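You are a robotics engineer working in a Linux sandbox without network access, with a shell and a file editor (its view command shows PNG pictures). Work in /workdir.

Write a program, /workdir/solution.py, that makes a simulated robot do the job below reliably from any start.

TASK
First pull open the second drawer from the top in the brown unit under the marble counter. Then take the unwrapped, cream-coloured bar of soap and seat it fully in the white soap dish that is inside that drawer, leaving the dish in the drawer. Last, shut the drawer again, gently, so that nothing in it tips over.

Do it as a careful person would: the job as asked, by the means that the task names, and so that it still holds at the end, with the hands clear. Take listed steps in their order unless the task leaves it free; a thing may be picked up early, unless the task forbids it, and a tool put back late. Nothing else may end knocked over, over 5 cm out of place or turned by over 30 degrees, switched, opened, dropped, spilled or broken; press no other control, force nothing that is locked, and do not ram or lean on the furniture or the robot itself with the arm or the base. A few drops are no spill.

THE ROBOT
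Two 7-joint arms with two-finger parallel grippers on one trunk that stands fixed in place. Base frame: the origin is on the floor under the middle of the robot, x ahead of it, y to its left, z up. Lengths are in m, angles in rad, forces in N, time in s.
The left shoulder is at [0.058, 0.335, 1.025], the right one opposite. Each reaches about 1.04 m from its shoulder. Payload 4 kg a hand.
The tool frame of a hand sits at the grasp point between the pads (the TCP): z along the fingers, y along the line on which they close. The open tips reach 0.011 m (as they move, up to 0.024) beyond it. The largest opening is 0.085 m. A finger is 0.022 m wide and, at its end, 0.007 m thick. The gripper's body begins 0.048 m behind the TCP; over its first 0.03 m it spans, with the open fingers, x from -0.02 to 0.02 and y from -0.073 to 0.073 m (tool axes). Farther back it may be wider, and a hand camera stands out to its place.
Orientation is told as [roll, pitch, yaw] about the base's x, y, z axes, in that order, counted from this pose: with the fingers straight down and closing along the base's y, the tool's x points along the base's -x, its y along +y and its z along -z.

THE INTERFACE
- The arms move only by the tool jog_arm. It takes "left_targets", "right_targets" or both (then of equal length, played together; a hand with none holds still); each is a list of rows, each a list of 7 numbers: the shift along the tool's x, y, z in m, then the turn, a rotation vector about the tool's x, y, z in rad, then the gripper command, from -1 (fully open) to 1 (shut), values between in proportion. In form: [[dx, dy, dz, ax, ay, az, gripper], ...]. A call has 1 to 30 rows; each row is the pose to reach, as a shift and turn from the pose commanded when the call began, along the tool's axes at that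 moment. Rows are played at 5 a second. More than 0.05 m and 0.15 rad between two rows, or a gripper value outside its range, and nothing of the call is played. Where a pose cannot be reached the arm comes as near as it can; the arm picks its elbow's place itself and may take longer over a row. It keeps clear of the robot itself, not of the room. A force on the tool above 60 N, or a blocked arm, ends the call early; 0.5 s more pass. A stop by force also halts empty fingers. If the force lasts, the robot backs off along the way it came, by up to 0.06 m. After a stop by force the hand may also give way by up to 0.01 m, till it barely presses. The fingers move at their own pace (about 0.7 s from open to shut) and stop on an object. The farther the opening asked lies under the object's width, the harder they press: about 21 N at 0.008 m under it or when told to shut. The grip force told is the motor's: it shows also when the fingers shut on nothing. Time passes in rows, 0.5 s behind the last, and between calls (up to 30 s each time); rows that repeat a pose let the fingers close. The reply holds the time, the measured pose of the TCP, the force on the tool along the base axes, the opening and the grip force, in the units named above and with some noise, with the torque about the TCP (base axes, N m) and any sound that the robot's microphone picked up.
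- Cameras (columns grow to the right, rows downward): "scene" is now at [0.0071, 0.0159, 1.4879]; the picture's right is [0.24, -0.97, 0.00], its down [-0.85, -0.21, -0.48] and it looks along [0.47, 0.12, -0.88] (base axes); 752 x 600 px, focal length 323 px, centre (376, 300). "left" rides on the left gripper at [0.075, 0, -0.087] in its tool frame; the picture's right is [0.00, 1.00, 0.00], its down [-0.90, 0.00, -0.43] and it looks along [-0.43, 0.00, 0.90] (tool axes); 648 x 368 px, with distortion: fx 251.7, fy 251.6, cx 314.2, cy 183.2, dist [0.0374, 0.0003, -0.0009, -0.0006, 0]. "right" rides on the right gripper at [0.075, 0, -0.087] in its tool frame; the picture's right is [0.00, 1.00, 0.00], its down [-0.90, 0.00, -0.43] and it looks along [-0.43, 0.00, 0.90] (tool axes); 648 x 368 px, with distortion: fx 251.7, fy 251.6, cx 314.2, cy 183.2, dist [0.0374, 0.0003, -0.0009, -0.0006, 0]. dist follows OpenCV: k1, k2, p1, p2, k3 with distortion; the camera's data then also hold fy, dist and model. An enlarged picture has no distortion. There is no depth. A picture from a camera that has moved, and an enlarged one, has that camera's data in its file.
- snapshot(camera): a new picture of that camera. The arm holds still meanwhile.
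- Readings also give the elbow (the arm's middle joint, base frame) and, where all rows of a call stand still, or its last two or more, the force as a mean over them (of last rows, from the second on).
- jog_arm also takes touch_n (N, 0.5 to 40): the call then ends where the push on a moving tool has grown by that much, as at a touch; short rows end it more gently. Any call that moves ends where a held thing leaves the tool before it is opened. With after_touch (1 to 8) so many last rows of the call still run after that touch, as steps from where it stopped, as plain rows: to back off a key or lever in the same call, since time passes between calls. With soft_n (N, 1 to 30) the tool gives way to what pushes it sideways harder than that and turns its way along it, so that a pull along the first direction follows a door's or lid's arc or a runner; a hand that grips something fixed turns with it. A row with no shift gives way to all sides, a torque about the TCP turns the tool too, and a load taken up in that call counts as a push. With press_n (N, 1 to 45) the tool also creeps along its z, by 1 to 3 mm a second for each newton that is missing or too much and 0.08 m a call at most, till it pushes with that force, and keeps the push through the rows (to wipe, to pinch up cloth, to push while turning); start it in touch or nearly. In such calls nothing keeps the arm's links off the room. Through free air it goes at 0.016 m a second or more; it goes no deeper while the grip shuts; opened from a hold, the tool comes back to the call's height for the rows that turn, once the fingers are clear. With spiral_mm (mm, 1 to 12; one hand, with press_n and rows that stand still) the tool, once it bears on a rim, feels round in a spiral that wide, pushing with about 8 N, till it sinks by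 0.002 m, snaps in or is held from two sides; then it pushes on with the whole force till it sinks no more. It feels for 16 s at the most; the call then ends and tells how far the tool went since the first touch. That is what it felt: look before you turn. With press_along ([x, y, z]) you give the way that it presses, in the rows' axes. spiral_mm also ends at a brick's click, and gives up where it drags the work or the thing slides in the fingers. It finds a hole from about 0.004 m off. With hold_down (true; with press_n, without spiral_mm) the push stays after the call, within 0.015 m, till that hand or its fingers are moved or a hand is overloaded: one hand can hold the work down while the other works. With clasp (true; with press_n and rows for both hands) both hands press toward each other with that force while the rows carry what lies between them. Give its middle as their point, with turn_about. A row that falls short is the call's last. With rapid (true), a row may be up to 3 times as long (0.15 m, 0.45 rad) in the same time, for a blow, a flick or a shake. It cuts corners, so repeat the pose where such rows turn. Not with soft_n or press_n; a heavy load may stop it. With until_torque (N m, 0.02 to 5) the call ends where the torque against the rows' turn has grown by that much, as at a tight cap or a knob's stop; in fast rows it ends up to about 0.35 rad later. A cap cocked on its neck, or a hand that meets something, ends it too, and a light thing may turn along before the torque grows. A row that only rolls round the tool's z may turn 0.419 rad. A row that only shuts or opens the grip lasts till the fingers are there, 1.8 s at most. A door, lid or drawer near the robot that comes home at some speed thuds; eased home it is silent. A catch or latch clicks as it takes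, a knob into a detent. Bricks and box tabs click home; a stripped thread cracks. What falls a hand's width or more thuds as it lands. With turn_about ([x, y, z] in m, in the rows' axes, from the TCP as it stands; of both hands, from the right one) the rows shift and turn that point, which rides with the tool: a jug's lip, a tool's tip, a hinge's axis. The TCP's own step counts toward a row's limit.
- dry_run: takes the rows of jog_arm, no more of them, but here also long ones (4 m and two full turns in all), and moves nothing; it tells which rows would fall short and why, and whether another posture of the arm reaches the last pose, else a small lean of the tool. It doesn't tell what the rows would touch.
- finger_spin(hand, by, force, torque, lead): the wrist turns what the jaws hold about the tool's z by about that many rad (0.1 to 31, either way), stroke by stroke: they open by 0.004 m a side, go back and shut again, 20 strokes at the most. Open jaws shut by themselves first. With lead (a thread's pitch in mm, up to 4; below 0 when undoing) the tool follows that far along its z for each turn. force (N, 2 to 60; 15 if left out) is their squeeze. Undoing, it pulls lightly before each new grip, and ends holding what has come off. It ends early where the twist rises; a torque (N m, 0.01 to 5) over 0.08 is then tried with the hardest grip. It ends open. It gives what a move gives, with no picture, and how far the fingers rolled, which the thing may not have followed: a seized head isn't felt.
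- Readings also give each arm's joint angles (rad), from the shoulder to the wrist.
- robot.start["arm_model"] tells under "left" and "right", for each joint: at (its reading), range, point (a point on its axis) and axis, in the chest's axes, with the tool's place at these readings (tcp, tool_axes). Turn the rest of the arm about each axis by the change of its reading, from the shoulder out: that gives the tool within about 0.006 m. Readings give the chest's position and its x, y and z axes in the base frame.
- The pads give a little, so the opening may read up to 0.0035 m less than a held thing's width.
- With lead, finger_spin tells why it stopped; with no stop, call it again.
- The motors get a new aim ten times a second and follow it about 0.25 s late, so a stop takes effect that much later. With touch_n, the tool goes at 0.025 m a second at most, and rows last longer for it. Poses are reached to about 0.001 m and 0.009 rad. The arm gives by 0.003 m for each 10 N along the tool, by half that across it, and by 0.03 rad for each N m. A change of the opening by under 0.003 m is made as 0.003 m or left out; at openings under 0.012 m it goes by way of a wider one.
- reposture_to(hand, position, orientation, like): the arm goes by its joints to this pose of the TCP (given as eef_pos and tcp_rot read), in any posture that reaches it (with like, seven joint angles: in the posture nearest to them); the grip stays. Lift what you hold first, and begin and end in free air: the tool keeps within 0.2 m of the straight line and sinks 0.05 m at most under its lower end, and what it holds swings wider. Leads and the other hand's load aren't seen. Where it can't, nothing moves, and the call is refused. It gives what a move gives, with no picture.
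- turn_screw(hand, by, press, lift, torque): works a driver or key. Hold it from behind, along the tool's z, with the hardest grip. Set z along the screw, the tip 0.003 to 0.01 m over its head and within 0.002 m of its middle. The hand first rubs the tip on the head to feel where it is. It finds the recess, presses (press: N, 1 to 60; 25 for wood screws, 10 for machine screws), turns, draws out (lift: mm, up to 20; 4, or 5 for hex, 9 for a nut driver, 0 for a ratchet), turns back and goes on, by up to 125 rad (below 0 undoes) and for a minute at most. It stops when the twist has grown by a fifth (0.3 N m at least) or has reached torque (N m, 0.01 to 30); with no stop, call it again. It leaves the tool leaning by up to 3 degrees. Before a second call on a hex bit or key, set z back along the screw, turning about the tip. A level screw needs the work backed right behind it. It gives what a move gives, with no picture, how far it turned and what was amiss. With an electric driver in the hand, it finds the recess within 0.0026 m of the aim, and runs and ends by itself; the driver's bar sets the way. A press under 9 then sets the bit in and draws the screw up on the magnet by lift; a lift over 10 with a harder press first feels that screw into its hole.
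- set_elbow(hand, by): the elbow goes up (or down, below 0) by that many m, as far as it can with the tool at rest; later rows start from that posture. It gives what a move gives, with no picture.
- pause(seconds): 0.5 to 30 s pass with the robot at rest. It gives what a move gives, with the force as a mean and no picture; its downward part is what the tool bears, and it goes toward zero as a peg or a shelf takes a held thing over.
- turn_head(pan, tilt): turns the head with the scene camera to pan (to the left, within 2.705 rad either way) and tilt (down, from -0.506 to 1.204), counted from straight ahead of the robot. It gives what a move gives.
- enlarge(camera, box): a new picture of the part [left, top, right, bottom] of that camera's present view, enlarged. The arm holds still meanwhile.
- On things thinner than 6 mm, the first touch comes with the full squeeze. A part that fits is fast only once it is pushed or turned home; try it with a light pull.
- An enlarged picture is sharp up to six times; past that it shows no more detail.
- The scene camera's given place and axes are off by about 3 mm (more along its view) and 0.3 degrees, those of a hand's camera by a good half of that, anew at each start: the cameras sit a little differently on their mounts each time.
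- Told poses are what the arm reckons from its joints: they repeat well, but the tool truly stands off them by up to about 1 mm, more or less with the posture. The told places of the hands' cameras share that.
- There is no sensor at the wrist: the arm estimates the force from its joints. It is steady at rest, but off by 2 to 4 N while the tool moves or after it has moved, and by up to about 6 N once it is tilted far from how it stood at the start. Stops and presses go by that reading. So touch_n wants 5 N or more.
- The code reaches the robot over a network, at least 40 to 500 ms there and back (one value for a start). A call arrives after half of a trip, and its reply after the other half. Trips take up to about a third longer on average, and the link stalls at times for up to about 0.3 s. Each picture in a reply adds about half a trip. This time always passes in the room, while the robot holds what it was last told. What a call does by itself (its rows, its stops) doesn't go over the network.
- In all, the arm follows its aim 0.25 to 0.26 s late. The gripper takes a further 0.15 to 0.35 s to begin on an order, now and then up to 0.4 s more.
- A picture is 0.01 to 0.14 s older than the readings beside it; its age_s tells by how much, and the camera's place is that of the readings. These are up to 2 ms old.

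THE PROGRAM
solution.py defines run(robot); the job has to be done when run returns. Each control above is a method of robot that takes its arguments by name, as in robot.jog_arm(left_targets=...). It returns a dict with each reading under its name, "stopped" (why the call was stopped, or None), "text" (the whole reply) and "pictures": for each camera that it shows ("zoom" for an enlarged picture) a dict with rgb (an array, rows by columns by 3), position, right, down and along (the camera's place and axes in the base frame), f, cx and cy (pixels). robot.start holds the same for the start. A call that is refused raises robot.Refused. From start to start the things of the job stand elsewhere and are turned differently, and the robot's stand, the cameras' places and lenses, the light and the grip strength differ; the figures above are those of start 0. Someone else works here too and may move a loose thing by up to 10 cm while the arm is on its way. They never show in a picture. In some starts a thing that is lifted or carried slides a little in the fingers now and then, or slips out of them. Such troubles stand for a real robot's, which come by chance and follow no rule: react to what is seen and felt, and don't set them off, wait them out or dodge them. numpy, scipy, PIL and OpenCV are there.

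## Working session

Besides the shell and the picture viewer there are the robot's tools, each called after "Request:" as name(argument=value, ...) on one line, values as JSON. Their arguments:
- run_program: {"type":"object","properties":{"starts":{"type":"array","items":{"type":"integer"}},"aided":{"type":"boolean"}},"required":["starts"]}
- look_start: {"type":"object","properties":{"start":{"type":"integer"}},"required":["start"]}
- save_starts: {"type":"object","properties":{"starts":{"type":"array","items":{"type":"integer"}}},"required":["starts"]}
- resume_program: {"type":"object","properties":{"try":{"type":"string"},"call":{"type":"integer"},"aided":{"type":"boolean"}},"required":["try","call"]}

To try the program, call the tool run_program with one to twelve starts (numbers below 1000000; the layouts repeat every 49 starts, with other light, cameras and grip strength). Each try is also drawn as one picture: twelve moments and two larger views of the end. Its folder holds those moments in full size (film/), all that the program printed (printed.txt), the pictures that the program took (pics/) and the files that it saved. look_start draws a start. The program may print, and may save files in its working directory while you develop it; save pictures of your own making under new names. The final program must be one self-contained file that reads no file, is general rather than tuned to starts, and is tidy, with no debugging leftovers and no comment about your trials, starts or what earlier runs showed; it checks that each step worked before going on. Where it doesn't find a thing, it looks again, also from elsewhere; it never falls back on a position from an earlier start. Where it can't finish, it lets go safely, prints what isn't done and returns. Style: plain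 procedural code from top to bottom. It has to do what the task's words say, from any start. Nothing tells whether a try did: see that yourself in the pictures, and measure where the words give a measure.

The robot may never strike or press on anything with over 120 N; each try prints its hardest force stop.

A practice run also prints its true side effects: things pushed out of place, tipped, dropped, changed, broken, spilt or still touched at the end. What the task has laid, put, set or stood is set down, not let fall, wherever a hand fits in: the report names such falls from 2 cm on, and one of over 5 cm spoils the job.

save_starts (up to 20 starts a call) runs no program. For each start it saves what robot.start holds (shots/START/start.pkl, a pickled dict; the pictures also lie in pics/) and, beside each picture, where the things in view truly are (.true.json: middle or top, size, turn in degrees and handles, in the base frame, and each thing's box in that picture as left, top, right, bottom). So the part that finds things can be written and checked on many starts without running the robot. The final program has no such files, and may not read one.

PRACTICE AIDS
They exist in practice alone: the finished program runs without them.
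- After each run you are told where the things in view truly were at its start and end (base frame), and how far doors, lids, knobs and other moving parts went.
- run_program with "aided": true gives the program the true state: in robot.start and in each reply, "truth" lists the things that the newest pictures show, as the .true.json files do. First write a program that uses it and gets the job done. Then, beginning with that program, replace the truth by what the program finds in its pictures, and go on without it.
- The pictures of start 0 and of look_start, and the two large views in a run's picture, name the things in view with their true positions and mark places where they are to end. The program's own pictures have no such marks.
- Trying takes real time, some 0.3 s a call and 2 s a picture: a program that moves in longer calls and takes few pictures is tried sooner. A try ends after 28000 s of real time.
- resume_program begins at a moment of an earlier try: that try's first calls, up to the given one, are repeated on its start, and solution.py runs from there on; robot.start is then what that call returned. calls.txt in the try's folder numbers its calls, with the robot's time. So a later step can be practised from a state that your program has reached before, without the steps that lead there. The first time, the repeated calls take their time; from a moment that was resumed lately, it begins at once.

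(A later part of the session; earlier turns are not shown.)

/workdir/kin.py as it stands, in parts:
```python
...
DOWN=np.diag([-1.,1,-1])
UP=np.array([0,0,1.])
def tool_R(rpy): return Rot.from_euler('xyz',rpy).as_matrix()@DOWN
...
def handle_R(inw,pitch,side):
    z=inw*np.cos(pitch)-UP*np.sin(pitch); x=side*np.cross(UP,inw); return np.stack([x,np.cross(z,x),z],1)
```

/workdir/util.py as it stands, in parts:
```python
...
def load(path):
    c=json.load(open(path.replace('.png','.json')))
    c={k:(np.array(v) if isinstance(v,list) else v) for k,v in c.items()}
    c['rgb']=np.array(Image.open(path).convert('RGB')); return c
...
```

Request:
run_program(starts=[0], aided=true)

```text
start 0: the program ran to its end; ended at 37 s after 23 calls; force stops 0; side effects: none; picture: runs/005_start0/film.png
truly, at the start (base frame, m): second vanity drawer middle [0.87, 0.258, 0.538], slid to 0.0 (shut 0.0, open 0.575); bar of soap middle [0.643, 0.184, 0.763], turned -96.0 degrees; top vanity drawer middle [0.87, 0.258, 0.653], slid to 0.0 (shut 0.0, open 0.575)
truly, at the end (base frame, m): second vanity drawer middle [0.598, -0.014, 0.538], slid to 0.3846 (shut 0.0, open 0.575); bar of soap middle [0.643, 0.184, 0.763], turned -96.0 degrees; soap dish top [0.497, -0.039, 0.54], turned -112.0 degrees; soap dish middle [0.497, -0.039, 0.542], turned -112.0 degrees; body butter jar middle [0.383, 0.011, 0.555], turned -45.0 degrees; lid middle [0.383, 0.011, 0.578], turned -45.0 degrees; medicine box middle [0.694, -0.173, 0.561], turned -40.0 degrees; clay mask jar middle [0.581, 0.054, 0.555], turned -45.0 degrees; lid middle [0.581, 0.054, 0.578], turned -45.0 degrees; medicine box middle [0.726, -0.141, 0.561], turned -48.0 degrees; lint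 roller middle [0.751, -0.045, 0.556], turned -43.0 degrees
truly, parts that move: second vanity drawer slides from 0 (shut) to 575 (open) mm: 0 at the start, 0 to 384.6 on the way, 384.6 at the end; top vanity drawer slides from 0 (shut) to 575 (open) mm: 0 at the start, 0 to 0 on the way, 0 at the end; third vanity drawer slides from 0 (shut) to 575 (open) mm: 0 at the start, 0 to 0 on the way, 0 at the end; bottom vanity drawer slides from 0 (shut) to 575 (open) mm: 0 at the start, 0 to 0 on the way, 0 at the end
.579]}, {'name': 'lid', 'centre': [0.383, 0.011, 0.578], 'size': [0.072, 0.072, 0.01], 'yaw': -45.0, 'tilt': 0, 'foot_top_z': [0.574, 0.583]}, {'name': 'medicine box', 'centre': [0.694, -0.173, 0.561], 'size': [0.105, 0.022, 0.062], 'yaw': -40.0, 'tilt': 0, 'foot_top_z': [0.53, 0.592]}, {'name': 'clay mask jar', 'centre': [0.581, 0.054, 0.555], 'size': [0.064, 0.064, 0.049], 'yaw': -45.0, 'tilt': 0, 'foot_top_z': [0.53, 0.579]}, {'name': 'lid', 'centre': [0.581, 0.054, 0.578], 'size': [0.072, 0.072, 0.01], 'yaw': -45.0, 'tilt': 0, 'foot_top_z': [0.574, 0.583]}, {'name': 'medicine box', 'centre': [0.726, -0.141, 0.561], 'size': [0.105, 0.022, 0.062], 'yaw': -48.0, 'tilt': 0, 'foot_top_z': [0.53, 0.592]}, {'name': 'lint roller', 'centre': [0.751, -0.045, 0.556], 'size': [0.217, 0.051, 0.051], 'yaw': -43.0, 'tilt': 0, 'foot_top_z': [0.53, 0.582], 'handles': [[0.709, -0.007, 0.556]]}]
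[{'name': 'second vanity drawer', 'centre': [0.598, -0.014, 0.538], 'handles': [[0.389, -0.223, 0.552]], 'moves': 'slides', 'axis': [-0.71, -0.71, 0.0], 'now': 0.3846, 'shut_open': [0.0, 0.575]}, {'name': 'bar of soap', 'centre': [0.643, 0.184, 0.763], 'size': [0.087, 0.057, 0.03], 'yaw': -96.0, 'tilt': 0, 'foot_top_z': [0.748, 0.778]}, {'name': 'soap dish', 'top': [0.497, -0.039, 0.54], 'size': [0.091, 0.056], 'yaw': -112.0}, {'name': 'soap dish', 'centre': [0.497, -0.039, 0.542], 'size': [0.125, 0.09, 0.024], 'yaw': -112.0, 'tilt': 0, 'foot_top_z': [0.53, 0.554]}, {'name': 'body butter jar', 'centre': [0.383, 0.011, 0.555], 'size': [0.064, 0.064, 0.049], 'yaw': -45.0, 'tilt': 0, 'foot_top_z': [0.53, 0.579]}, {'name': 'lid', 'centre': [0.383, 0.011, 0.578], 'size': [0.072, 0.072, 0.01], 'yaw': -45.0, 'tilt': 0, 'foot_top_z': [0.574, 0.583]}, {'name': 'medicine box', 'centre': [0.694, -0.173, 0.561], 'size': [0.105, 0.022, 0.062], 'yaw': -40.0, 'tilt': 0, 'foot_top_z': [0.53, 0.592]}, {'name': 'clay mask jar', 'centre': [0.581, 0.054, 0.555], 'size': [0.064, 0.064, 0.049], 'yaw': -45.0, 'tilt': 0, 'foot_top_z': [0.53, 0.579]}, {'name': 'lid', 'centre': [0.581, 0.054, 0.578], 'size': [0.072, 0.072, 0.01], 'yaw': -45.0, 'tilt': 0, 'foot_top_z': [0.574, 0.583]}, {'name': 'medicine box', 'centre': [0.726, -0.141, 0.561], 'size': [0.105, 0.022, 0.062], 'yaw': -48.0, 'tilt': 0, 'foot_top_z': [0.53, 0.592]}, {'name': 'lint roller', 'centre': [0.751, -0.045, 0.556], 'size': [0.217, 0.051, 0.051], 'yaw': -43.0, 'tilt': 0, 'foot_top_z': [0.53, 0.582], 'handles': [[0.709, -0.007, 0.556]]}]
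```

```bash
cd /workdir; cut -c1-330 runs/005_start0/printed.txt | head -20; ls runs/005_start0/pics/*.png; cat runs/005_start0/calls.txt | tr '\n' ';'
cat > mont.py <<'E'
import sys,numpy as np
from PIL import Image
out,cols,w=sys.argv[1],int(sys.argv[2]),int(sys.argv[3]); fs=sys.argv[4:]
ims=[Image.open(f).convert('RGB') for f in fs]
ims=[i.resize((w,int(i.height*w/i.width)),Image.LANCZOS) for i in ims]
h=max(i.height for i in ims); W=Image.new('RGB',(w*cols,h*((len(ims)+cols-1)//cols)))
for k,i in enumerate(ims):
    a=np.array(i)/255.; a=(a/max(np.percentile(a,99.5),.2)).clip(0,1)**0.7
    W.paste(Image.fromarray((a*255).astype('uint8')),((k%cols)*w,(k//cols)*h))
W.save(out,quality=90)
E
python mont.py pics/a.jpg 3 560 $(ls runs/005_start0/pics/*_right.png | tail -n +2)
```

```text
start t 0.0 p [0.5171, -0.1665, 0.9648] rot [0.0, 0.0, 0.001] F [0.0, 0.0, 0.0] gap 0.0851 0.0 q [-0.082, 0.585, -0.7, 1.47, 0.387, 1.229, 2.475] el [0.2881, -0.3549, 1.3779] None {}
leftaway t 2.1 p [0.4317, 0.3943, 0.9576] rot [0.0, -0.001, 0.002] F [1.1, -2.1, -2.5] gap 0.0851 0.2 q [-0.951, 0.48, -1.1, 1.834, 0.475, 1.121, 2.822] el [0.1631, 0.4892, 1.401] None {"left joints allow a turn about the tool's z of": [1.047, -6.283]}
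a t 4.3 p [0.5481, -0.0643, 0.8502] rot [0.0, -0.002, -0.785] F [-0.6, -0.3, 0.4] gap 0.0851 0.0 q [0.272, 0.808, -0.419, 1.367, 0.351, 1.038, 1.602] el [0.3529, -0.2541, 1.3171] None {"right joints allow a turn about the tool's z of": [5.585, -1.92]}
pre t 8.0 p [0.5913, -0.0202, 0.6207] rot [0.961, -0.005, -0.784] F [-0.8, 0.2, -1.0] gap 0.0347 0.0 q [0.154, 1.4, -0.251, 1.885, 0.372, -0.967, 1.922] el [0.4699, -0.272, 1.0979] None {"right joints allow a turn about the tool's z of": [6.283, -2.967]}
pre2 t 9.9 p [0.6375, 0.026, 0.575] rot [0.958, 0.009, -0.784] F [-1.7, 0.0, -0.6] gap 0.0347 0.0 q [0.218, 1.506, -0.269, 1.604, 0.375, -0.808, 1.852] el [0.471, -0.244, 1.054] None {"right joints allow a turn about the tool's z of": [6.283, -2.967]}
in t 12.7 p [0.6583, 0.0468, 0.5541] rot [0.962, 0.0, -0.789] F [-1.6, 0.5, -1.2] gap 0.0347 0.0 q [0.26, 1.56, -0.269, 1.47, 0.363, -0.745, 1.831] el [0.4681, -0.227, 1.0309] None {"right joints allow a turn about the tool's z of": [6.283, -2.967]}
shut t 14.8 p [0.6589, 0.0467, 0.5549] rot [0.962, -0.002, -0.789] F [-2.0, 0.6, -1.2] gap 0.0112 20.9 q [0.26, 1.56, -0.269, 1.471, 0.361, -0.747, 1.831] el [0.4681, -0.227, 1.0309] None {"right joints allow a turn about the tool's z of": [6.283, -2.967]}
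pull0.01 t 17.4 p [0.6571, 0.0453, 0.5548] rot [0.965, 0.002, -0.784] F [10.6, 10.7, -1.7] gap 0.0112 20.7 q [0.246, 1.562, -0.278, 1.477, 0.374, -0.75, 1.84] el [0.469, -0.2329, 1.03] None {"right joints allow a turn about the tool's z of": [6.283, -2.967]}
pull0.03 t 19.1 p [0.6345, 0.0223, 0.5549] rot [0.962, 0.0, -0.785] F [3.9, 5.1, -1.2] gap 0.0112 20.4 q [0.222, 1.553, -0.258, 1.58, 0.379, -0.836, 1.861] el [0.472, -0.2429, 1.0341] None {"right joints allow a turn about the tool's z of": [6.283, -2.967]}
pull0.1 t 21.7 p [0.5876, -0.0245, 0.555] rot [0.962, -0.002, -0.785] F [4.4, 4.2, -0.9] gap 0.0112 21.2 q [0.157, 1.559, -0.227, 1.766, 0.412, -1.007, 1.918] el [0.4758, -0.27, 1.0321] None {"right joints allow a turn about the tool's z of": [6.283, -2.793]}
pull0.2 t 25.2 p [0.5171, -0.095, 0.555] rot [0.962, -0.002, -0.785] F [5.5, 4.1, -1.0] gap 0.0112 21.1 q [0.045, 1.611, -0.147, 1.995, 0.511, -1.257, 2.005] el [0.48, -0.3159, 1.009] None {"right joints allow a turn about the tool's z of": [6.283, -2.618]}
pull0.3 t 28.7 p [0.4462, -0.166, 0.5549] rot [0.951, -0.002, -0.787] F [5.0, 4.2, -1.3] gap 0.0112 20.8 q [-0.079, 1.703, -0.005, 2.166, 0.667, -1.487, 2.107] el [0.4751, -0.3681, 0.969] None {"right joints allow a turn about the tool's z of": [6.283, -2.443]}
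pull0.4 t 32.0 p [0.3866, -0.2255, 0.5549] rot [0.962, -0.004, -0.787] F [6.7, 2.8, -0.8] gap 0.0112 20.8 q [-0.22, 1.817, 0.169, 2.239, 0.862, -1.667, 2.215] el [0.457, -0.4252, 0.9209] None {'right hand out of reach, approached as far as the arm can': "row 12 (row 12: the arm would meet the robot's body; short by 0.008 m and 0
open t 34.6 p [0.3831, -0.2263, 0.5542] rot [0.948, 0.005, -0.78] F [0.1, -0.4, -1.1] gap 0.0353 0.1 q [-0.22, 1.81, 0.176, 2.244, 0.869, -1.655, 2.206] el [0.457, -0.4241, 0.9239] None {"right joints allow a turn about the tool's z of": [3.142, -0.175]}
back t 35.7 p [0.3818, -0.227, 0.5542] rot [0.948, 0.007, -0.78] F [0.2, 0.6, -1.3] gap 0.0353 0.0 q [-0.222, 1.812, 0.178, 2.246, 0.871, -1.656, 2.208] el [0.457, -0.4251, 0.9232] None {'right hand out of reach, approached as far as the arm can': "row 1 (row 1: the arm would meet the robot's body; short by 0.028 m and 0.0 rad)"
[{'name': 'second vanity drawer', 'centre': [0.598, -0.014, 0.538], 'handles': [[0.389, -0.223, 0.552]], 'moves': 'slides', 'axis': [-0.71, -0.71, 0.0], 'now': 0.3846, 'shut_open': [0.0, 0.575]}, {'name': 'bar of soap', 'centre': [0.643, 0.184, 0.763], 'size': [0.087, 0.057, 0.03], 'yaw': -96.0, 'tilt': 0, 'foot_top_z': [0.748, 
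[{'name': 'second vanity drawer', 'centre': [0.598, -0.014, 0.538], 'handles': [[0.389, -0.223, 0.552]], 'moves': 'slides', 'axis': [-0.71, -0.71, 0.0], 'now': 0.3846, 'shut_open': [0.0, 0.575]}, {'name': 'bar of soap', 'centre': [0.643, 0.184, 0.763], 'size': [0.087, 0.057, 0.03], 'yaw': -96.0, 'tilt': 0, 'foot_top_z': [0.748, 
runs/005_start0/pics/000_left.png
runs/005_start0/pics/000_right.png
runs/005_start0/pics/000_scene.png
runs/005_start0/pics/003_right.png
runs/005_start0/pics/006_right.png
runs/005_start0/pics/008_right.png
runs/005_start0/pics/010_right.png
runs/005_start0/pics/013_right.png
runs/005_start0/pics/014_zoom.png
runs/005_start0/pics/024_right.png
runs/005_start0/pics/027_scene.png
runs/005_start0/pics/028_zoom.png
1 2.1 s jog_arm;2 4.3 s jog_arm;3 4.7 s snapshot;4 8.0 s jog_arm;5 8.4 s snapshot;6 9.9 s jog_arm;7 10.3 s snapshot;8 12.7 s jog_arm;9 13.1 s snapshot;10 14.8 s jog_arm;11 15.2 s snapshot;12 15.8 s enlarge;13 17.4 s jog_arm;14 19.1 s jog_arm;15 21.7 s jog_arm;16 25.2 s jog_arm;17 28.7 s jog_arm;18 32.0 s jog_arm;19 32.4 s snapshot;20 34.6 s jog_arm;21 35.7 s jog_arm;22 36.0 s snapshot;23 36.6 s enlarge;
```

View /workdir/pics/a.jpg

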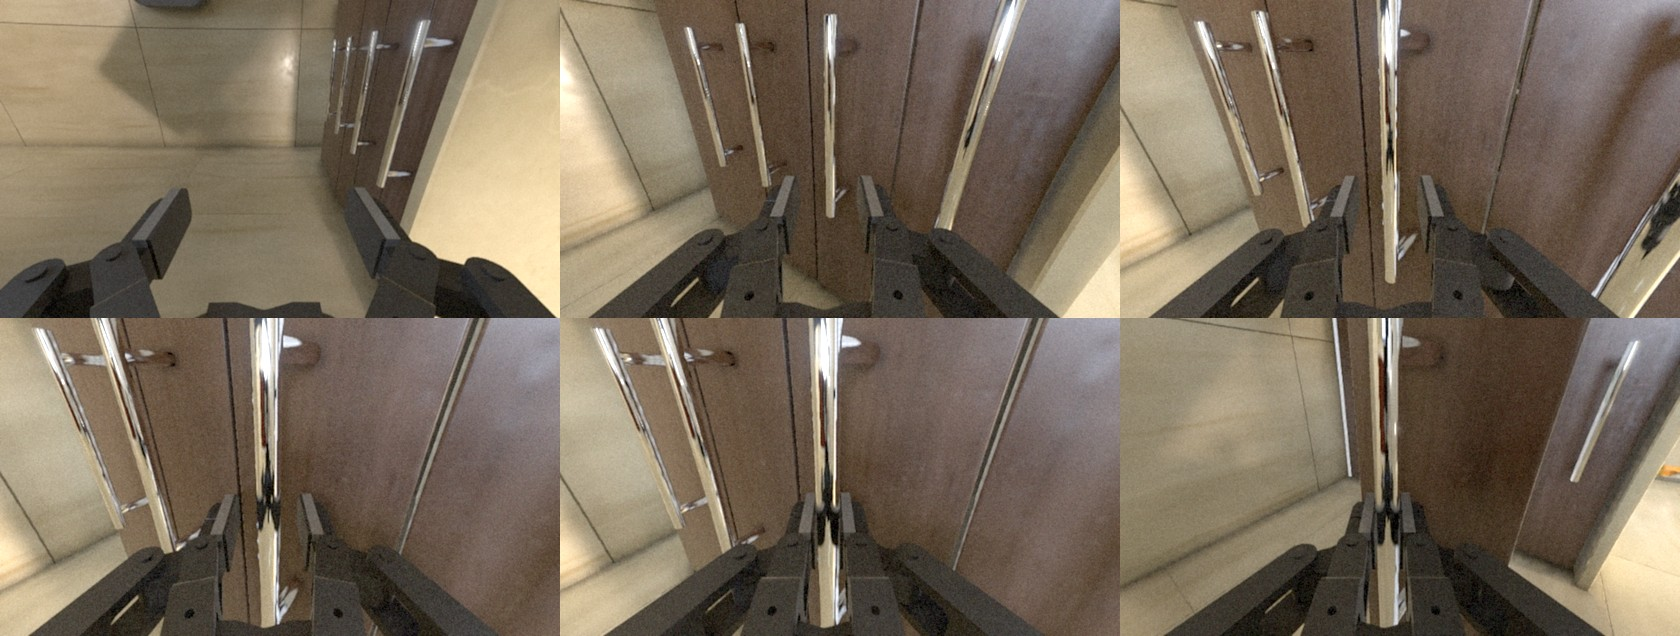

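View /workdir/runs/005_start0/pics/028_zoom.png

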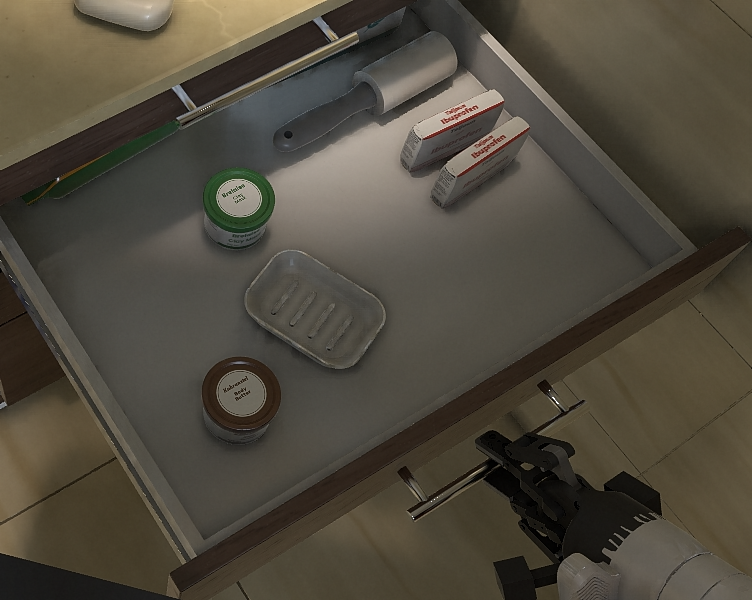

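View /workdir/runs/005_start0/pics/027_scene.png

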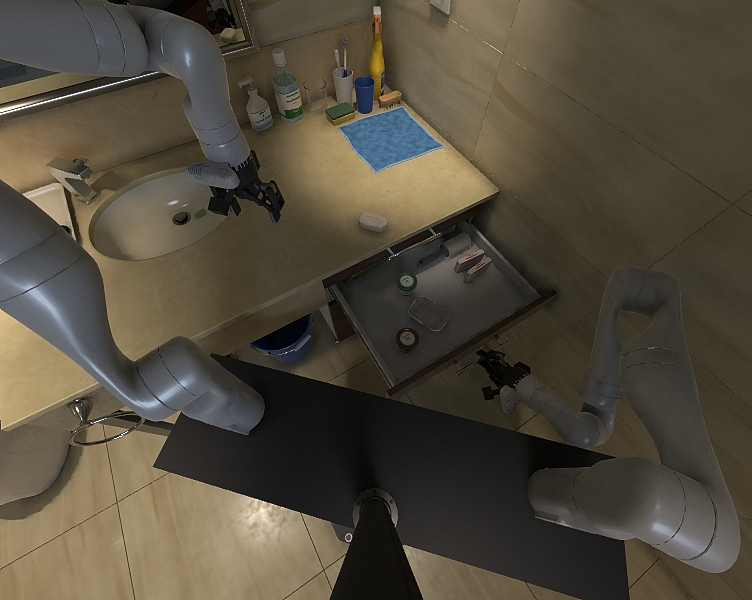

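```bash
cd /workdir; cat > ex_common.py <<'E'
import pickle
np.set_printoptions(precision=3,suppress=True,linewidth=200)
S={'log':[]}
def pose(hand): r=S['r']; return np.array(r[hand+'_eef_pos']),tool_R(r[hand+'_tcp_rot'])
def g(gap): return float(np.clip(1-2*gap/0.085,-1,1))
def show(tag,hand,**kw):
    S['log'].append(dict(tag=tag,hand=hand,r={k:v for k,v in S['r'].items() if k!='pictures'},**kw)); pickle.dump(S['log'],open('log.pkl','wb'))
def move(robot,hand,p,R,gap,step=0.04,turn=0.12,tag='',**kw):
    while True:
        p0,R0=pose(hand); d=R0.T@(p-p0); w=Rot.from_matrix(R0.T@R).as_rotvec()
        n=max(1,int(np.ceil(max(np.linalg.norm(d)/step,np.linalg.norm(w)/turn))))
        rows=[[*(d*i/n),*(w*i/n),g(gap)] for i in range(1,min(n,30)+1)]
        S['r']=robot.jog_arm(**{hand+'_targets':rows},**kw); show(tag,hand,p=p,R=R)
        if n<=30 or S['r']['stopped']: return
def thing(tr,name): return [t for t in tr if name in t['name']][0]
def zoom(robot,pt,w,pic):
    p=pic; d=pt-p['position']; u=p['cx']+p['f']*d@p['right']/(d@p['along']); v=p['cy']+p['f']*d@p['down']/(d@p['along'])
    return robot.enlarge(camera='scene',box=[int(u-w),int(v-w*.8),int(u+w),int(v+w*.8)])
E
cat > ex1.py <<'E'
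def run(robot):
    s=robot.start; S['r']=s; S['keys']=set(s)
    t=thing(s['truth'],'second'); H=np.array(t['handles'][0]); inw=-np.array(t['axis']); inw/=np.linalg.norm(inw); lf=np.cross(UP,inw)
    R=handle_R(inw,np.radians(40),1)
    show('start','right',H=H,inw=inw)
    pre=H-0.12*R[:,2]
    pl,Rl=pose('left'); move(robot,'left',np.array([0.42,0.5,1.05]),Rl,0.085,tag='leftaway')
    move(robot,'right',np.array([*(H-0.16*inw)[:2],0.85]),Rot.from_rotvec([0,0,np.arctan2(inw[1],inw[0])-np.pi/2]).as_matrix()@DOWN,0.085,tag='a')
    move(robot,'right',pre,R,0.035,tag='pre')
    robot.snapshot(camera='right')
    move(robot,'right',H-0.04*R[:,2],R,0.035,tag='pre2')
    move(robot,'right',H-0.004*R[:,2],R,0.035,step=0.01,tag='in',touch_n=10)
    p,_=pose('right')
    move(robot,'right',p,R,0,tag='shut')
    for k in (0.005,0.01,0.015,0.03,0.1,0.2,0.33):
        move(robot,'right',p-inw*k,R,0,step=0.008,tag=f'pull{k}')
    r=zoom(robot,H-0.15*inw,125,s['pictures']['scene']); show('zoom','right',truth=r['truth'])
E
cat kin.py ex_common.py ex1.py > solution.py
```

```text
(no output)
```

Request:
run_program(starts=[1,2,4,6,8,9,17,22,24,25,28,33], aided=true)

```text
start 1: the program ran to its end; ended at 28 s after 15 calls; force stops 0; side effects: drawers drawer3 is still touched; picture: runs/006_start1/film.png
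truly, at the start (base frame, m): second vanity drawer middle [0.799, 0.329, 0.538], slid to 0.0 (shut 0.0, open 0.575); bar of soap middle [0.737, 0.13, 0.763], turned 105.0 degrees
truly, at the end (base frame, m): second vanity drawer middle [0.577, 0.106, 0.538], slid to 0.3148 (shut 0.0, open 0.575); bar of soap middle [0.737, 0.13, 0.763], turned 105.0 degrees; soap dish top [0.589, -0.133, 0.54], turned -112.0 degrees; soap dish middle [0.589, -0.133, 0.542], turned -112.0 degrees; body butter jar middle [0.361, 0.131, 0.555], turned -45.0 degrees; lid middle [0.361, 0.131, 0.578], turned -45.0 degrees; medicine box middle [0.673, -0.053, 0.561], turned -40.0 degrees; clay mask jar middle [0.559, 0.174, 0.555], turned -45.0 degrees; lid middle [0.559, 0.174, 0.578], turned -45.0 degrees; medicine box middle [0.704, -0.021, 0.561], turned -48.0 degrees; lint roller middle [0.729, 0.075, 0.556], turned -43.0 degrees
truly, parts that move: second vanity drawer slides from 0 (shut) to 575 (open) mm: 0 at the start, 0 to 314.8 on the way, 314.8 at the end; top vanity drawer slides from 0 (shut) to 575 (open) mm: 0 at the start, 0 to 0 on the way, 0 at the end; third vanity drawer slides from 0 (shut) to 575 (open) mm: 0 at the start, 0 to 0 on the way, 0 at the end; bottom vanity drawer slides from 0 (shut) to 575 (open) mm: 0 at the start, 0 to 0 on the way, 0 at the end

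start 2: the program ran to its end; ended at 32 s after 15 calls; force stops 0; side effects: drawers drawer3 is still touched; picture: runs/006_start2/film.png
truly, at the start (base frame, m): second vanity drawer middle [0.941, 0.187, 0.538], slid to 0.0 (shut 0.0, open 0.575); bar of soap middle [0.912, 0.075, 0.763], turned 153.0 degrees
truly, at the end (base frame, m): second vanity drawer middle [0.707, -0.046, 0.538], slid to 0.3303 (shut 0.0, open 0.575); bar of soap middle [0.912, 0.075, 0.763], turned 153.0 degrees; soap dish top [0.624, -0.182, 0.54], turned -159.0 degrees; soap dish middle [0.624, -0.182, 0.542], turned -159.0 degrees; body butter jar middle [0.492, -0.021, 0.555], turned -45.0 degrees; lid middle [0.492, -0.021, 0.578], turned -45.0 degrees; medicine box middle [0.803, -0.205, 0.561], turned -40.0 degrees; clay mask jar middle [0.69, 0.021, 0.555], turned -45.0 degrees; lid middle [0.69, 0.021, 0.578], turned -45.0 degrees; medicine box middle [0.835, -0.173, 0.561], turned -48.0 degrees; lint roller middle [0.86, -0.078, 0.556], turned -43.0 degrees
truly, parts that move: second vanity drawer slides from 0 (shut) to 575 (open) mm: 0 at the start, 0 to 330.3 on the way, 330.3 at the end; top vanity drawer slides from 0 (shut) to 575 (open) mm: 0 at the start, 0 to 0 on the way, 0 at the end; third vanity drawer slides from 0 (shut) to 575 (open) mm: 0 at the start, 0 to 0 on the way, 0 at the end; bottom vanity drawer slides from 0 (shut) to 575 (open) mm: 0 at the start, 0 to 0 on the way, 0 at the end

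start 4: the program ran to its end; ended at 57 s after 47 calls; force stops 0; side effects: none; picture: runs/006_start4/film.png
truly, at the start (base frame, m): second vanity drawer middle [0.948, -0.183, 0.538], slid to 0.0 (shut 0.0, open 0.575); bar of soap middle [0.71, 0.073, 0.763], turned 36.0 degrees
truly, at the end (base frame, m): second vanity drawer middle [0.948, -0.183, 0.538], slid to 0.0 (shut 0.0, open 0.575); bar of soap middle [0.71, 0.073, 0.763], turned 36.0 degrees; medicine box middle [0.903, -0.363, 0.561], turned -85.0 degrees; top vanity drawer middle [0.948, -0.183, 0.653], slid to 0.0 (shut 0.0, open 0.575); third vanity drawer middle [0.948, -0.183, 0.423], slid to 0.0 (shut 0.0, open 0.575)
truly, parts that move: second vanity drawer slides from 0 (shut) to 575 (open) mm: 0 at the start, 0 to 1.9 on the way, 0 at the end; top vanity drawer slides from 0 (shut) to 575 (open) mm: 0 at the start, 0 to 0 on the way, 0 at the end; third vanity drawer slides from 0 (shut) to 575 (open) mm: 0 at the start, 0 to 0 on the way, 0 at the end; bottom vanity drawer slides from 0 (shut) to 575 (open) mm: 0 at the start, 0 to 0 on the way, 0 at the end

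start 6: the program ran to its end; ended at 28 s after 15 calls; force stops 0; side effects: drawers drawer3 is still touched; picture: runs/006_start6/film.png
truly, at the start (base frame, m): second vanity drawer middle [0.729, 0.4, 0.538], slid to 0.0 (shut 0.0, open 0.575); bar of soap middle [0.608, 0.174, 0.763], turned -125.0 degrees
truly, at the end (base frame, m): second vanity drawer middle [0.587, 0.258, 0.538], slid to 0.2002 (shut 0.0, open 0.575); bar of soap middle [0.608, 0.174, 0.763], turned -125.0 degrees; soap dish top [0.609, 0.016, 0.54], turned -38.0 degrees; body butter jar middle [0.372, 0.283, 0.555], turned -45.0 degrees; soap dish middle [0.609, 0.016, 0.542], turned -38.0 degrees; lid middle [0.372, 0.283, 0.578], turned -45.0 degrees; medicine box middle [0.683, 0.099, 0.561], turned -40.0 degrees
truly, parts that move: second vanity drawer slides from 0 (shut) to 575 (open) mm: 0 at the start, 0 to 200.2 on the way, 200.2 at the end; top vanity drawer slides from 0 (shut) to 575 (open) mm: 0 at the start, 0 to 0 on the way, 0 at the end; third vanity drawer slides from 0 (shut) to 575 (open) mm: 0 at the start, 0 to 0 on the way, 0 at the end; bottom vanity drawer slides from 0 (shut) to 575 (open) mm: 0 at the start, 0 to 0 on the way, 0 at the end

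start 8: the program ran to its end; ended at 24 s after 15 calls; force stops 0; side effects: drawers drawer3 is still touched; picture: runs/006_start8/film.png
truly, at the start (base frame, m): second vanity drawer middle [0.87, 0.47, 0.538], slid to 0.0 (shut 0.0, open 0.575); bar of soap middle [0.65, 0.636, 0.763], turned -123.0 degrees
truly, at the end (base frame, m): second vanity drawer middle [0.637, 0.237, 0.538], slid to 0.33 (shut 0.0, open 0.575); bar of soap middle [0.65, 0.636, 0.763], turned -123.0 degrees; soap dish top [0.608, 0.157, 0.54], turned 47.0 degrees; soap dish middle [0.608, 0.157, 0.542], turned 47.0 degrees; body butter jar middle [0.421, 0.262, 0.555], turned -45.0 degrees; lid middle [0.421, 0.262, 0.578], turned -45.0 degrees; medicine box middle [0.733, 0.078, 0.561], turned -40.0 degrees; clay mask jar middle [0.619, 0.304, 0.555], turned -45.0 degrees; lid middle [0.619, 0.304, 0.578], turned -45.0 degrees; medicine box middle [0.764, 0.11, 0.561], turned -48.0 degrees; lint roller middle [0.789, 0.205, 0.556], turned -43.0 degrees
truly, parts that move: second vanity drawer slides from 0 (shut) to 575 (open) mm: 0 at the start, 0 to 330 on the way, 330 at the end; top vanity drawer slides from 0 (shut) to 575 (open) mm: 0 at the start, 0 to 0 on the way, 0 at the end; third vanity drawer slides from 0 (shut) to 575 (open) mm: 0 at the start, 0 to 0 on the way, 0 at the end; bottom vanity drawer slides from 0 (shut) to 575 (open) mm: 0 at the start, 0 to 0 on the way, 0 at the end

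start 9: the program ran to its end; ended at 26 s after 15 calls; force stops 0; side effects: drawers drawer3 is still touched; picture: runs/006_start9/film.png
truly, at the start (base frame, m): second vanity drawer middle [0.941, 0.47, 0.538], slid to 0.0 (shut 0.0, open 0.575); bar of soap middle [0.756, 0.5, 0.763], turned -36.0 degrees
truly, at the end (base frame, m): second vanity drawer middle [0.706, 0.235, 0.538], slid to 0.3324 (shut 0.0, open 0.575); bar of soap middle [0.756, 0.5, 0.763], turned -36.0 degrees; soap dish top [0.598, 0.194, 0.54], turned -30.0 degrees; soap dish middle [0.598, 0.194, 0.542], turned -30.0 degrees; body butter jar middle [0.49, 0.26, 0.555], turned -45.0 degrees; lid middle [0.49, 0.26, 0.578], turned -45.0 degrees; medicine box middle [0.802, 0.076, 0.561], turned -40.0 degrees; clay mask jar middle [0.688, 0.303, 0.555], turned -45.0 degrees; lid middle [0.688, 0.303, 0.578], turned -45.0 degrees; medicine box middle [0.833, 0.108, 0.561], turned -48.0 degrees; lint roller middle [0.858, 0.204, 0.556], turned -43.0 degrees
truly, parts that move: second vanity drawer slides from 0 (shut) to 575 (open) mm: 0 at the start, 0 to 332.4 on the way, 332.4 at the end; top vanity drawer slides from 0 (shut) to 575 (open) mm: 0 at the start, 0 to 0 on the way, 0 at the end; third vanity drawer slides from 0 (shut) to 575 (open) mm: 0 at the start, 0 to 0 on the way, 0 at the end; bottom vanity drawer slides from 0 (shut) to 575 (open) mm: 0 at the start, 0 to 0 on the way, 0 at the end

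start 17: the program ran to its end; ended at 75 s after 54 calls; force stops 0; side effects: drawers drawer3 is still touched; picture: runs/006_start17/film.png
truly, at the start (base frame, m): second vanity drawer middle [1.048, -0.183, 0.538], slid to 0.0 (shut 0.0, open 0.575); bar of soap middle [0.854, 0.03, 0.763], turned -7.0 degrees
truly, at the end (base frame, m): second vanity drawer middle [0.918, -0.183, 0.538], slid to 0.1292 (shut 0.0, open 0.575); bar of soap middle [0.854, 0.03, 0.763], turned -7.0 degrees; soap dish top [0.816, -0.152, 0.54], turned 175.0 degrees; soap dish middle [0.816, -0.152, 0.542], turned 175.0 degrees; body butter jar middle [0.784, -0.013, 0.555], turned -90.0 degrees; lid middle [0.784, -0.013, 0.578], turned -90.0 degrees; top vanity drawer middle [1.048, -0.183, 0.653], slid to 0.0 (shut 0.0, open 0.575); third vanity drawer middle [1.048, -0.183, 0.423], slid to 0.0 (shut 0.0, open 0.575)
truly, parts that move: second vanity drawer slides from 0 (shut) to 575 (open) mm: 0 at the start, 0 to 129.2 on the way, 129.2 at the end; top vanity drawer slides from 0 (shut) to 575 (open) mm: 0 at the start, 0 to 0 on the way, 0 at the end; third vanity drawer slides from 0 (shut) to 575 (open) mm: 0 at the start, 0 to 0 on the way, 0 at the end; bottom vanity drawer slides from 0 (shut) to 575 (open) mm: 0 at the start, 0 to 0 on the way, 0 at the end

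start 22: the program ran to its end; ended at 31 s after 15 calls; force stops 0; side effects: drawers drawer3 is still touched; picture: runs/006_start22/film.png
truly, at the start (base frame, m): second vanity drawer middle [0.941, 0.329, 0.538], slid to 0.0 (shut 0.0, open 0.575); bar of soap middle [0.864, 0.143, 0.763], turned 119.0 degrees
truly, at the end (base frame, m): second vanity drawer middle [0.707, 0.095, 0.538], slid to 0.3303 (shut 0.0, open 0.575); bar of soap middle [0.864, 0.143, 0.763], turned 119.0 degrees; soap dish top [0.645, 0.044, 0.54], turned -54.0 degrees; soap dish middle [0.645, 0.044, 0.542], turned -54.0 degrees; body butter jar middle [0.492, 0.12, 0.555], turned -45.0 degrees; lid middle [0.492, 0.12, 0.578], turned -45.0 degrees; medicine box middle [0.803, -0.063, 0.561], turned -40.0 degrees; clay mask jar middle [0.69, 0.163, 0.555], turned -45.0 degrees; lid middle [0.69, 0.163, 0.578], turned -45.0 degrees; medicine box middle [0.835, -0.032, 0.561], turned -48.0 degrees; lint roller middle [0.86, 0.064, 0.556], turned -43.0 degrees
truly, parts that move: second vanity drawer slides from 0 (shut) to 575 (open) mm: 0 at the start, 0 to 330.3 on the way, 330.3 at the end; top vanity drawer slides from 0 (shut) to 575 (open) mm: 0 at the start, 0 to 0 on the way, 0 at the end; third vanity drawer slides from 0 (shut) to 575 (open) mm: 0 at the start, 0 to 0 on the way, 0 at the end; bottom vanity drawer slides from 0 (shut) to 575 (open) mm: 0 at the start, 0 to 0 on the way, 0 at the end

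start 24: the program ran to its end; ended at 57 s after 43 calls; force stops 0; side effects: drawers drawer3 is still touched; picture: runs/006_start24/film.png
truly, at the start (base frame, m): second vanity drawer middle [0.998, -0.233, 0.538], slid to 0.0 (shut 0.0, open 0.575); bar of soap middle [0.817, -0.176, 0.763], turned 179.0 degrees
truly, at the end (base frame, m): second vanity drawer middle [0.893, -0.233, 0.538], slid to 0.1043 (shut 0.0, open 0.575); bar of soap middle [0.817, -0.176, 0.763], turned 179.0 degrees; soap dish middle [0.806, -0.22, 0.542], turned 26.0 degrees; body butter jar middle [0.759, -0.063, 0.555], turned -90.0 degrees; lid middle [0.759, -0.063, 0.578], turned -90.0 degrees; top vanity drawer middle [0.998, -0.233, 0.653], slid to 0.0 (shut 0.0, open 0.575); third vanity drawer middle [0.998, -0.233, 0.423], slid to 0.0 (shut 0.0, open 0.575)
truly, parts that move: second vanity drawer slides from 0 (shut) to 575 (open) mm: 0 at the start, 0 to 104.3 on the way, 104.3 at the end; top vanity drawer slides from 0 (shut) to 575 (open) mm: 0 at the start, 0 to 0 on the way, 0 at the end; third vanity drawer slides from 0 (shut) to 575 (open) mm: 0 at the start, 0 to 0 on the way, 0 at the end; bottom vanity drawer slides from 0 (shut) to 575 (open) mm: 0 at the start, 0 to 0 on the way, 0 at the end

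start 25: the program ran to its end; ended at 28 s after 15 calls; force stops 0; side effects: drawers drawer3 is still touched; picture: runs/006_start25/film.png
truly, at the start (base frame, m): second vanity drawer middle [0.947, -0.483, 0.538], slid to 0.0 (shut 0.0, open 0.575); bar of soap middle [0.788, -0.291, 0.763], turned 141.0 degrees
truly, at the end (base frame, m): second vanity drawer middle [0.742, -0.483, 0.538], slid to 0.2052 (shut 0.0, open 0.575); bar of soap middle [0.788, -0.291, 0.763], turned 141.0 degrees; soap dish top [0.589, -0.438, 0.54], turned 68.0 degrees; soap dish middle [0.589, -0.438, 0.542], turned 68.0 degrees; body butter jar middle [0.608, -0.313, 0.555], turned -90.0 degrees; lid middle [0.608, -0.313, 0.578], turned -90.0 degrees; medicine box middle [0.698, -0.663, 0.561], turned -85.0 degrees; clay mask jar middle [0.778, -0.423, 0.555], turned -90.0 degrees; medicine box middle [0.743, -0.663, 0.561], turned -93.0 degrees
truly, parts that move: second vanity drawer slides from 0 (shut) to 575 (open) mm: 0 at the start, 0 to 205.2 on the way, 205.2 at the end; top vanity drawer slides from 0 (shut) to 575 (open) mm: 0 at the start, 0 to 0 on the way, 0 at the end; third vanity drawer slides from 0 (shut) to 575 (open) mm: 0 at the start, 0 to 0 on the way, 0 at the end; bottom vanity drawer slides from 0 (shut) to 575 (open) mm: 0 at the start, 0 to 0 on the way, 0 at the end

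start 28: the program ran to its end; ended at 30 s after 15 calls; force stops 0; side effects: drawers drawer3 is still touched; picture: runs/006_start28/film.png
truly, at the start (base frame, m): second vanity drawer middle [0.799, 0.4, 0.538], slid to 0.0 (shut 0.0, open 0.575); bar of soap middle [0.546, 0.479, 0.763], turned 111.0 degrees
truly, at the end (base frame, m): second vanity drawer middle [0.582, 0.182, 0.538], slid to 0.3069 (shut 0.0, open 0.575); bar of soap middle [0.546, 0.479, 0.763], turned 111.0 degrees; soap dish top [0.561, -0.03, 0.54], turned -134.0 degrees; soap dish middle [0.561, -0.03, 0.542], turned -134.0 degrees; body butter jar middle [0.367, 0.207, 0.555], turned -45.0 degrees; lid middle [0.367, 0.207, 0.578], turned -45.0 degrees; medicine box middle [0.678, 0.024, 0.561], turned -40.0 degrees; clay mask jar middle [0.565, 0.25, 0.555], turned -45.0 degrees; lid middle [0.565, 0.25, 0.578], turned -45.0 degrees; medicine box middle [0.71, 0.055, 0.561], turned -48.0 degrees; lint roller middle [0.735, 0.151, 0.556], turned -43.0 degrees
truly, parts that move: second vanity drawer slides from 0 (shut) to 575 (open) mm: 0 at the start, 0 to 306.9 on the way, 306.9 at the end; top vanity drawer slides from 0 (shut) to 575 (open) mm: 0 at the start, 0 to 0 on the way, 0 at the end; third vanity drawer slides from 0 (shut) to 575 (open) mm: 0 at the start, 0 to 0 on the way, 0 at the end; bottom vanity drawer slides from 0 (shut) to 575 (open) mm: 0 at the start, 0 to 0 on the way, 0 at the end

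start 33: the program ran to its end; ended at 25 s after 15 calls; force stops 0; side effects: drawers drawer3 is still touched; picture: runs/006_start33/film.png
truly, at the start (base frame, m): second vanity drawer middle [0.976, 0.223, 0.538], slid to 0.0 (shut 0.0, open 0.575); bar of soap middle [0.72, 0.286, 0.763], turned 20.0 degrees
truly, at the end (base frame, m): second vanity drawer middle [0.743, -0.011, 0.538], slid to 0.3304 (shut 0.0, open 0.575); bar of soap middle [0.72, 0.286, 0.763], turned 20.0 degrees; soap dish top [0.666, -0.153, 0.54], turned -87.0 degrees; soap dish middle [0.666, -0.153, 0.542], turned -87.0 degrees; body butter jar middle [0.527, 0.014, 0.555], turned -45.0 degrees; lid middle [0.527, 0.014, 0.578], turned -45.0 degrees; medicine box middle [0.838, -0.17, 0.561], turned -40.0 degrees; clay mask jar middle [0.725, 0.057, 0.555], turned -45.0 degrees; lid middle [0.725, 0.057, 0.578], turned -45.0 degrees; medicine box middle [0.87, -0.138, 0.561], turned -48.0 degrees; lint roller middle [0.895, -0.042, 0.556], turned -43.0 degrees
truly, parts that move: second vanity drawer slides from 0 (shut) to 575 (open) mm: 0 at the start, 0 to 330.4 on the way, 330.4 at the end; top vanity drawer slides from 0 (shut) to 575 (open) mm: 0 at the start, 0 to 0 on the way, 0 at the end; third vanity drawer slides from 0 (shut) to 575 (open) mm: 0 at the start, 0 to 0 on the way, 0 at the end; bottom vanity drawer slides from 0 (shut) to 575 (open) mm: 0 at the start, 0 to 0 on the way, 0 at the end
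```

```bash
cd /workdir; cat > showlog.py <<'E'
import pickle,sys,numpy as np
np.set_printoptions(precision=2,suppress=True,linewidth=200)
L=pickle.load(open(sys.argv[1]+'/log.pkl','rb')); last=None
tags=sys.argv[2].split(',') if len(sys.argv)>2 else None
for e in L:
    if tags and e['tag'] not in tags: continue
    if e['tag']==last: continue
    last=e['tag']
    r=e['r'];h=e['hand']
    ex={k[:25]:str(v)[:130] for k,v in r.items() if k not in L[0]['r'] and 'allow a turn' not in k}
    print(e['tag'],'p',np.round(r[h+'_eef_pos'],3).tolist(),'F',r[h+'_contact_force'],'gap',r[h+'_finger_gap'],'q',np.array(r[h+'_joint angles']),r['stopped'] or '',ex or '')
E
python showlog.py runs/006_start4 start,a,pre,in; python showlog.py runs/006_start17 start,a,pre,in; for s in 6 25 1; do echo $s; python showlog.py runs/006_start$s pull0.1,pull0.2,pull0.33; done; python showlog.py runs/006_start9 pull0.005,pull0.01,pull0.015,pull0.03
python - <<'E'
import pickle,glob,numpy as np
for f in sorted(glob.glob('/workdir/runs/006*/log.pkl')):
    L=pickle.load(open(f,'rb')); tr=L[-1]['truth']; inw=L[0]['inw']; lf=np.cross([0,0,1],inw)
    H=np.array([t for t in tr if 'second' in t['name']][0]['handles'][0])
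    F=max(abs(np.dot(e['r']['right_contact_force'],inw)) for e in L)
    for t in tr:
        if 'centre' in t and ('dish' in t['name'] or ('start8' in f and 'drawer' not in t['name'])): d=t['centre']-H; print(f[14:26],t['name'],round(d@inw,3),round(d@lf,3),(t['yaw']-np.degrees(np.arctan2(inw[1],inw[0]))).round()%180,'Fmax',F.round(1))
E
```

```text
start p [0.486, -0.334, 1.002] F [0.0, 0.0, 0.0] gap 0.0852 q [ 0.74  0.48  1.15  1.65 -0.45  1.31 -2.67]  
a p [0.488, -0.248, 0.912] F [-0.5, 0.5, 0.1] gap 0.0852 q [ 0.9   1.42  2.11  1.78 -1.29  2.05 -3.06]  {'right hand out of reach, ': 'row 9 (row 9: joint 6, 7 at its end (1 is at the shoulder); short by 0.014 m and 0.105 rad)'}
pre p [0.49, -0.246, 0.903] F [-0.3, -2.4, -0.9] gap 0.0348 q [ 0.9   1.45  2.11  1.82 -1.33  2.05 -3.06]  {'right hand out of reach, ': 'row 1 (row 1: joint 6, 7 at its end (1 is at the shoulder); short by 0.023 m and 0.087 rad)'}
in p [0.495, -0.246, 0.885] F [0.8, 0.8, -0.5] gap 0.0348 q [ 0.9   1.5   2.12  1.88 -1.41  2.05 -3.06]  {'right hand out of reach, ': 'row 2 (row 2: joint 6, 7 at its end (1 is at the shoulder); short by 0.011 m and 0.035 rad)'}
start p [0.498, -0.38, 1.058] F [0.0, 0.0, 0.0] gap 0.0852 q [ 0.53  0.41  0.98  1.46 -0.35  1.44 -2.69]  
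a p [0.547, -0.278, 0.948] F [0.7, -3.5, -0.6] gap 0.0852 q [ 0.76  1.33  2.06  1.54 -1.33  2.05 -3.06]  {'right hand out of reach, ': 'row 8 (row 8: joint 6, 7 at its end (1 is at the shoulder); short by 0.015 m and 0.087 rad)'}
pre p [0.549, -0.277, 0.938] F [1.0, -4.5, -0.4] gap 0.0348 q [ 0.76  1.37  2.08  1.58 -1.37  2.05 -3.06]  {'right hand out of reach, ': 'row 1 (row 1: joint 6, 7 at its end (1 is at the shoulder); short by 0.024 m and 0.07 rad)'}
in p [0.554, -0.275, 0.923] F [1.1, -4.7, -1.4] gap 0.0348 q [ 0.76  1.41  2.08  1.62 -1.44  2.05 -3.06]  {'right hand out of reach, ': 'row 2 (row 2: joint 6, 7 at its end (1 is at the shoulder); short by 0.011 m and 0.035 rad)'}
6
pull0.1 p [0.447, 0.117, 0.556] F [5.7, 5.0, 6.8] gap 0.0116 q [ 1.2   1.52  0.35  1.88 -0.07 -1.04  1.09]  
pull0.2 p [0.376, 0.046, 0.556] F [4.9, 4.5, 11.3] gap 0.0116 q [ 0.66  1.63 -0.27  2.11 -0.07 -1.46  1.88]  
pull0.33 p [0.376, 0.046, 0.556] F [5.4, 4.3, 10.7] gap 0.0116 q [ 0.66  1.62 -0.27  2.11 -0.07 -1.46  1.88]  {'right hand out of reach, ': "row 1 (row 1: the arm would meet the robot's body; short by 0.008 m and 0.0 rad)"}
25
pull0.1 p [0.55, -0.483, 0.558] F [8.5, 1.8, 8.8] gap 0.0115 q [ 0.09  1.73  0.67  2.04 -2.87  1.57 -2.22]  
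pull0.2 p [0.448, -0.483, 0.558] F [9.4, 4.1, 12.7] gap 0.0115 q [-0.23  1.77  0.48  2.22 -2.75  1.82 -1.77]  
pull0.33 p [0.44, -0.483, 0.558] F [8.0, 1.3, 11.6] gap 0.0115 q [-0.26  1.77  0.46  2.23 -2.73  1.83 -1.72]  {'right hand out of reach, ': "row 2 (row 2: the arm would meet the robot's body; short by 0.007 m and 0.0 rad)"}
1
pull0.1 p [0.516, 0.047, 0.555] F [-0.6, 5.0, -2.2] gap 0.0116 q [ 0.62  1.48  0.    1.86  0.15 -1.06  1.61]  
pull0.2 p [0.446, -0.023, 0.555] F [0.1, 6.6, -4.1] gap 0.0116 q [ 0.58  1.57  0.02  2.11  0.18 -1.4   1.66]  
pull0.33 p [0.365, -0.105, 0.555] F [-0.5, 9.4, -2.9] gap 0.0116 q [ 0.1   1.84 -0.18  2.32  0.4  -1.68  2.26]  {'right hand out of reach, ': "row 16 (row 16: the arm would meet the robot's body; short by 0.008 m and 0.0 rad)"}
pull0.005 p [0.729, 0.258, 0.555] F [10.8, 10.7, -0.1] gap 0.0115 q [ 0.64  1.74 -0.22  0.55 -0.01 -0.01  1.86]  
pull0.01 p [0.723, 0.252, 0.555] F [11.6, 10.4, -0.4] gap 0.0115 q [ 0.63  1.72 -0.23  0.63 -0.01 -0.07  1.87]  
pull0.015 p [0.717, 0.246, 0.556] F [5.8, 6.2, 6.6] gap 0.0115 q [ 0.63  1.69 -0.21  0.68 -0.01 -0.09  1.86]  
pull0.03 p [0.709, 0.237, 0.555] F [4.8, 6.1, 7.4] gap 0.0115 q [ 0.62  1.66 -0.22  0.77 -0.   -0.14  1.86]  
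006_start1/l soap dish 0.135 -0.177 23.0 Fmax 12.9
006_start17/ soap dish 0.193 0.031 175.0 Fmax 27.0
006_start2/l soap dish 0.141 -0.037 156.0 Fmax 20.7
006_start22/ soap dish 0.216 0.008 81.0 Fmax 20.2
006_start24/ soap dish 0.208 0.013 26.0 Fmax 17.0
006_start25/ soap dish 0.142 0.045 68.0 Fmax 18.1
006_start28/ soap dish 0.131 -0.135 1.0 Fmax 23.5
006_start33/ soap dish 0.141 -0.046 48.0 Fmax 22.0
006_start6/l soap dish 0.14 -0.187 97.0 Fmax 23.0
006_start8/l bar of soap 0.587 0.273 12.0 Fmax 21.3
006_start8/l soap dish 0.218 -0.036 2.0 Fmax 21.3
006_start8/l body butter jar 0.161 0.17 90.0 Fmax 21.3
006_start8/l lid 0.161 0.17 90.0 Fmax 21.3
006_start8/l medicine box 0.251 -0.18 95.0 Fmax 21.3
006_start8/l clay mask jar 0.33 0.06 90.0 Fmax 21.3
006_start8/l lid 0.33 0.06 90.0 Fmax 21.3
006_start8/l medicine box 0.296 -0.18 87.0 Fmax 21.3
006_start8/l lint roller 0.38 -0.13 92.0 Fmax 21.3
006_start9/l soap dish 0.19 0.047 105.0 Fmax 15.6
```

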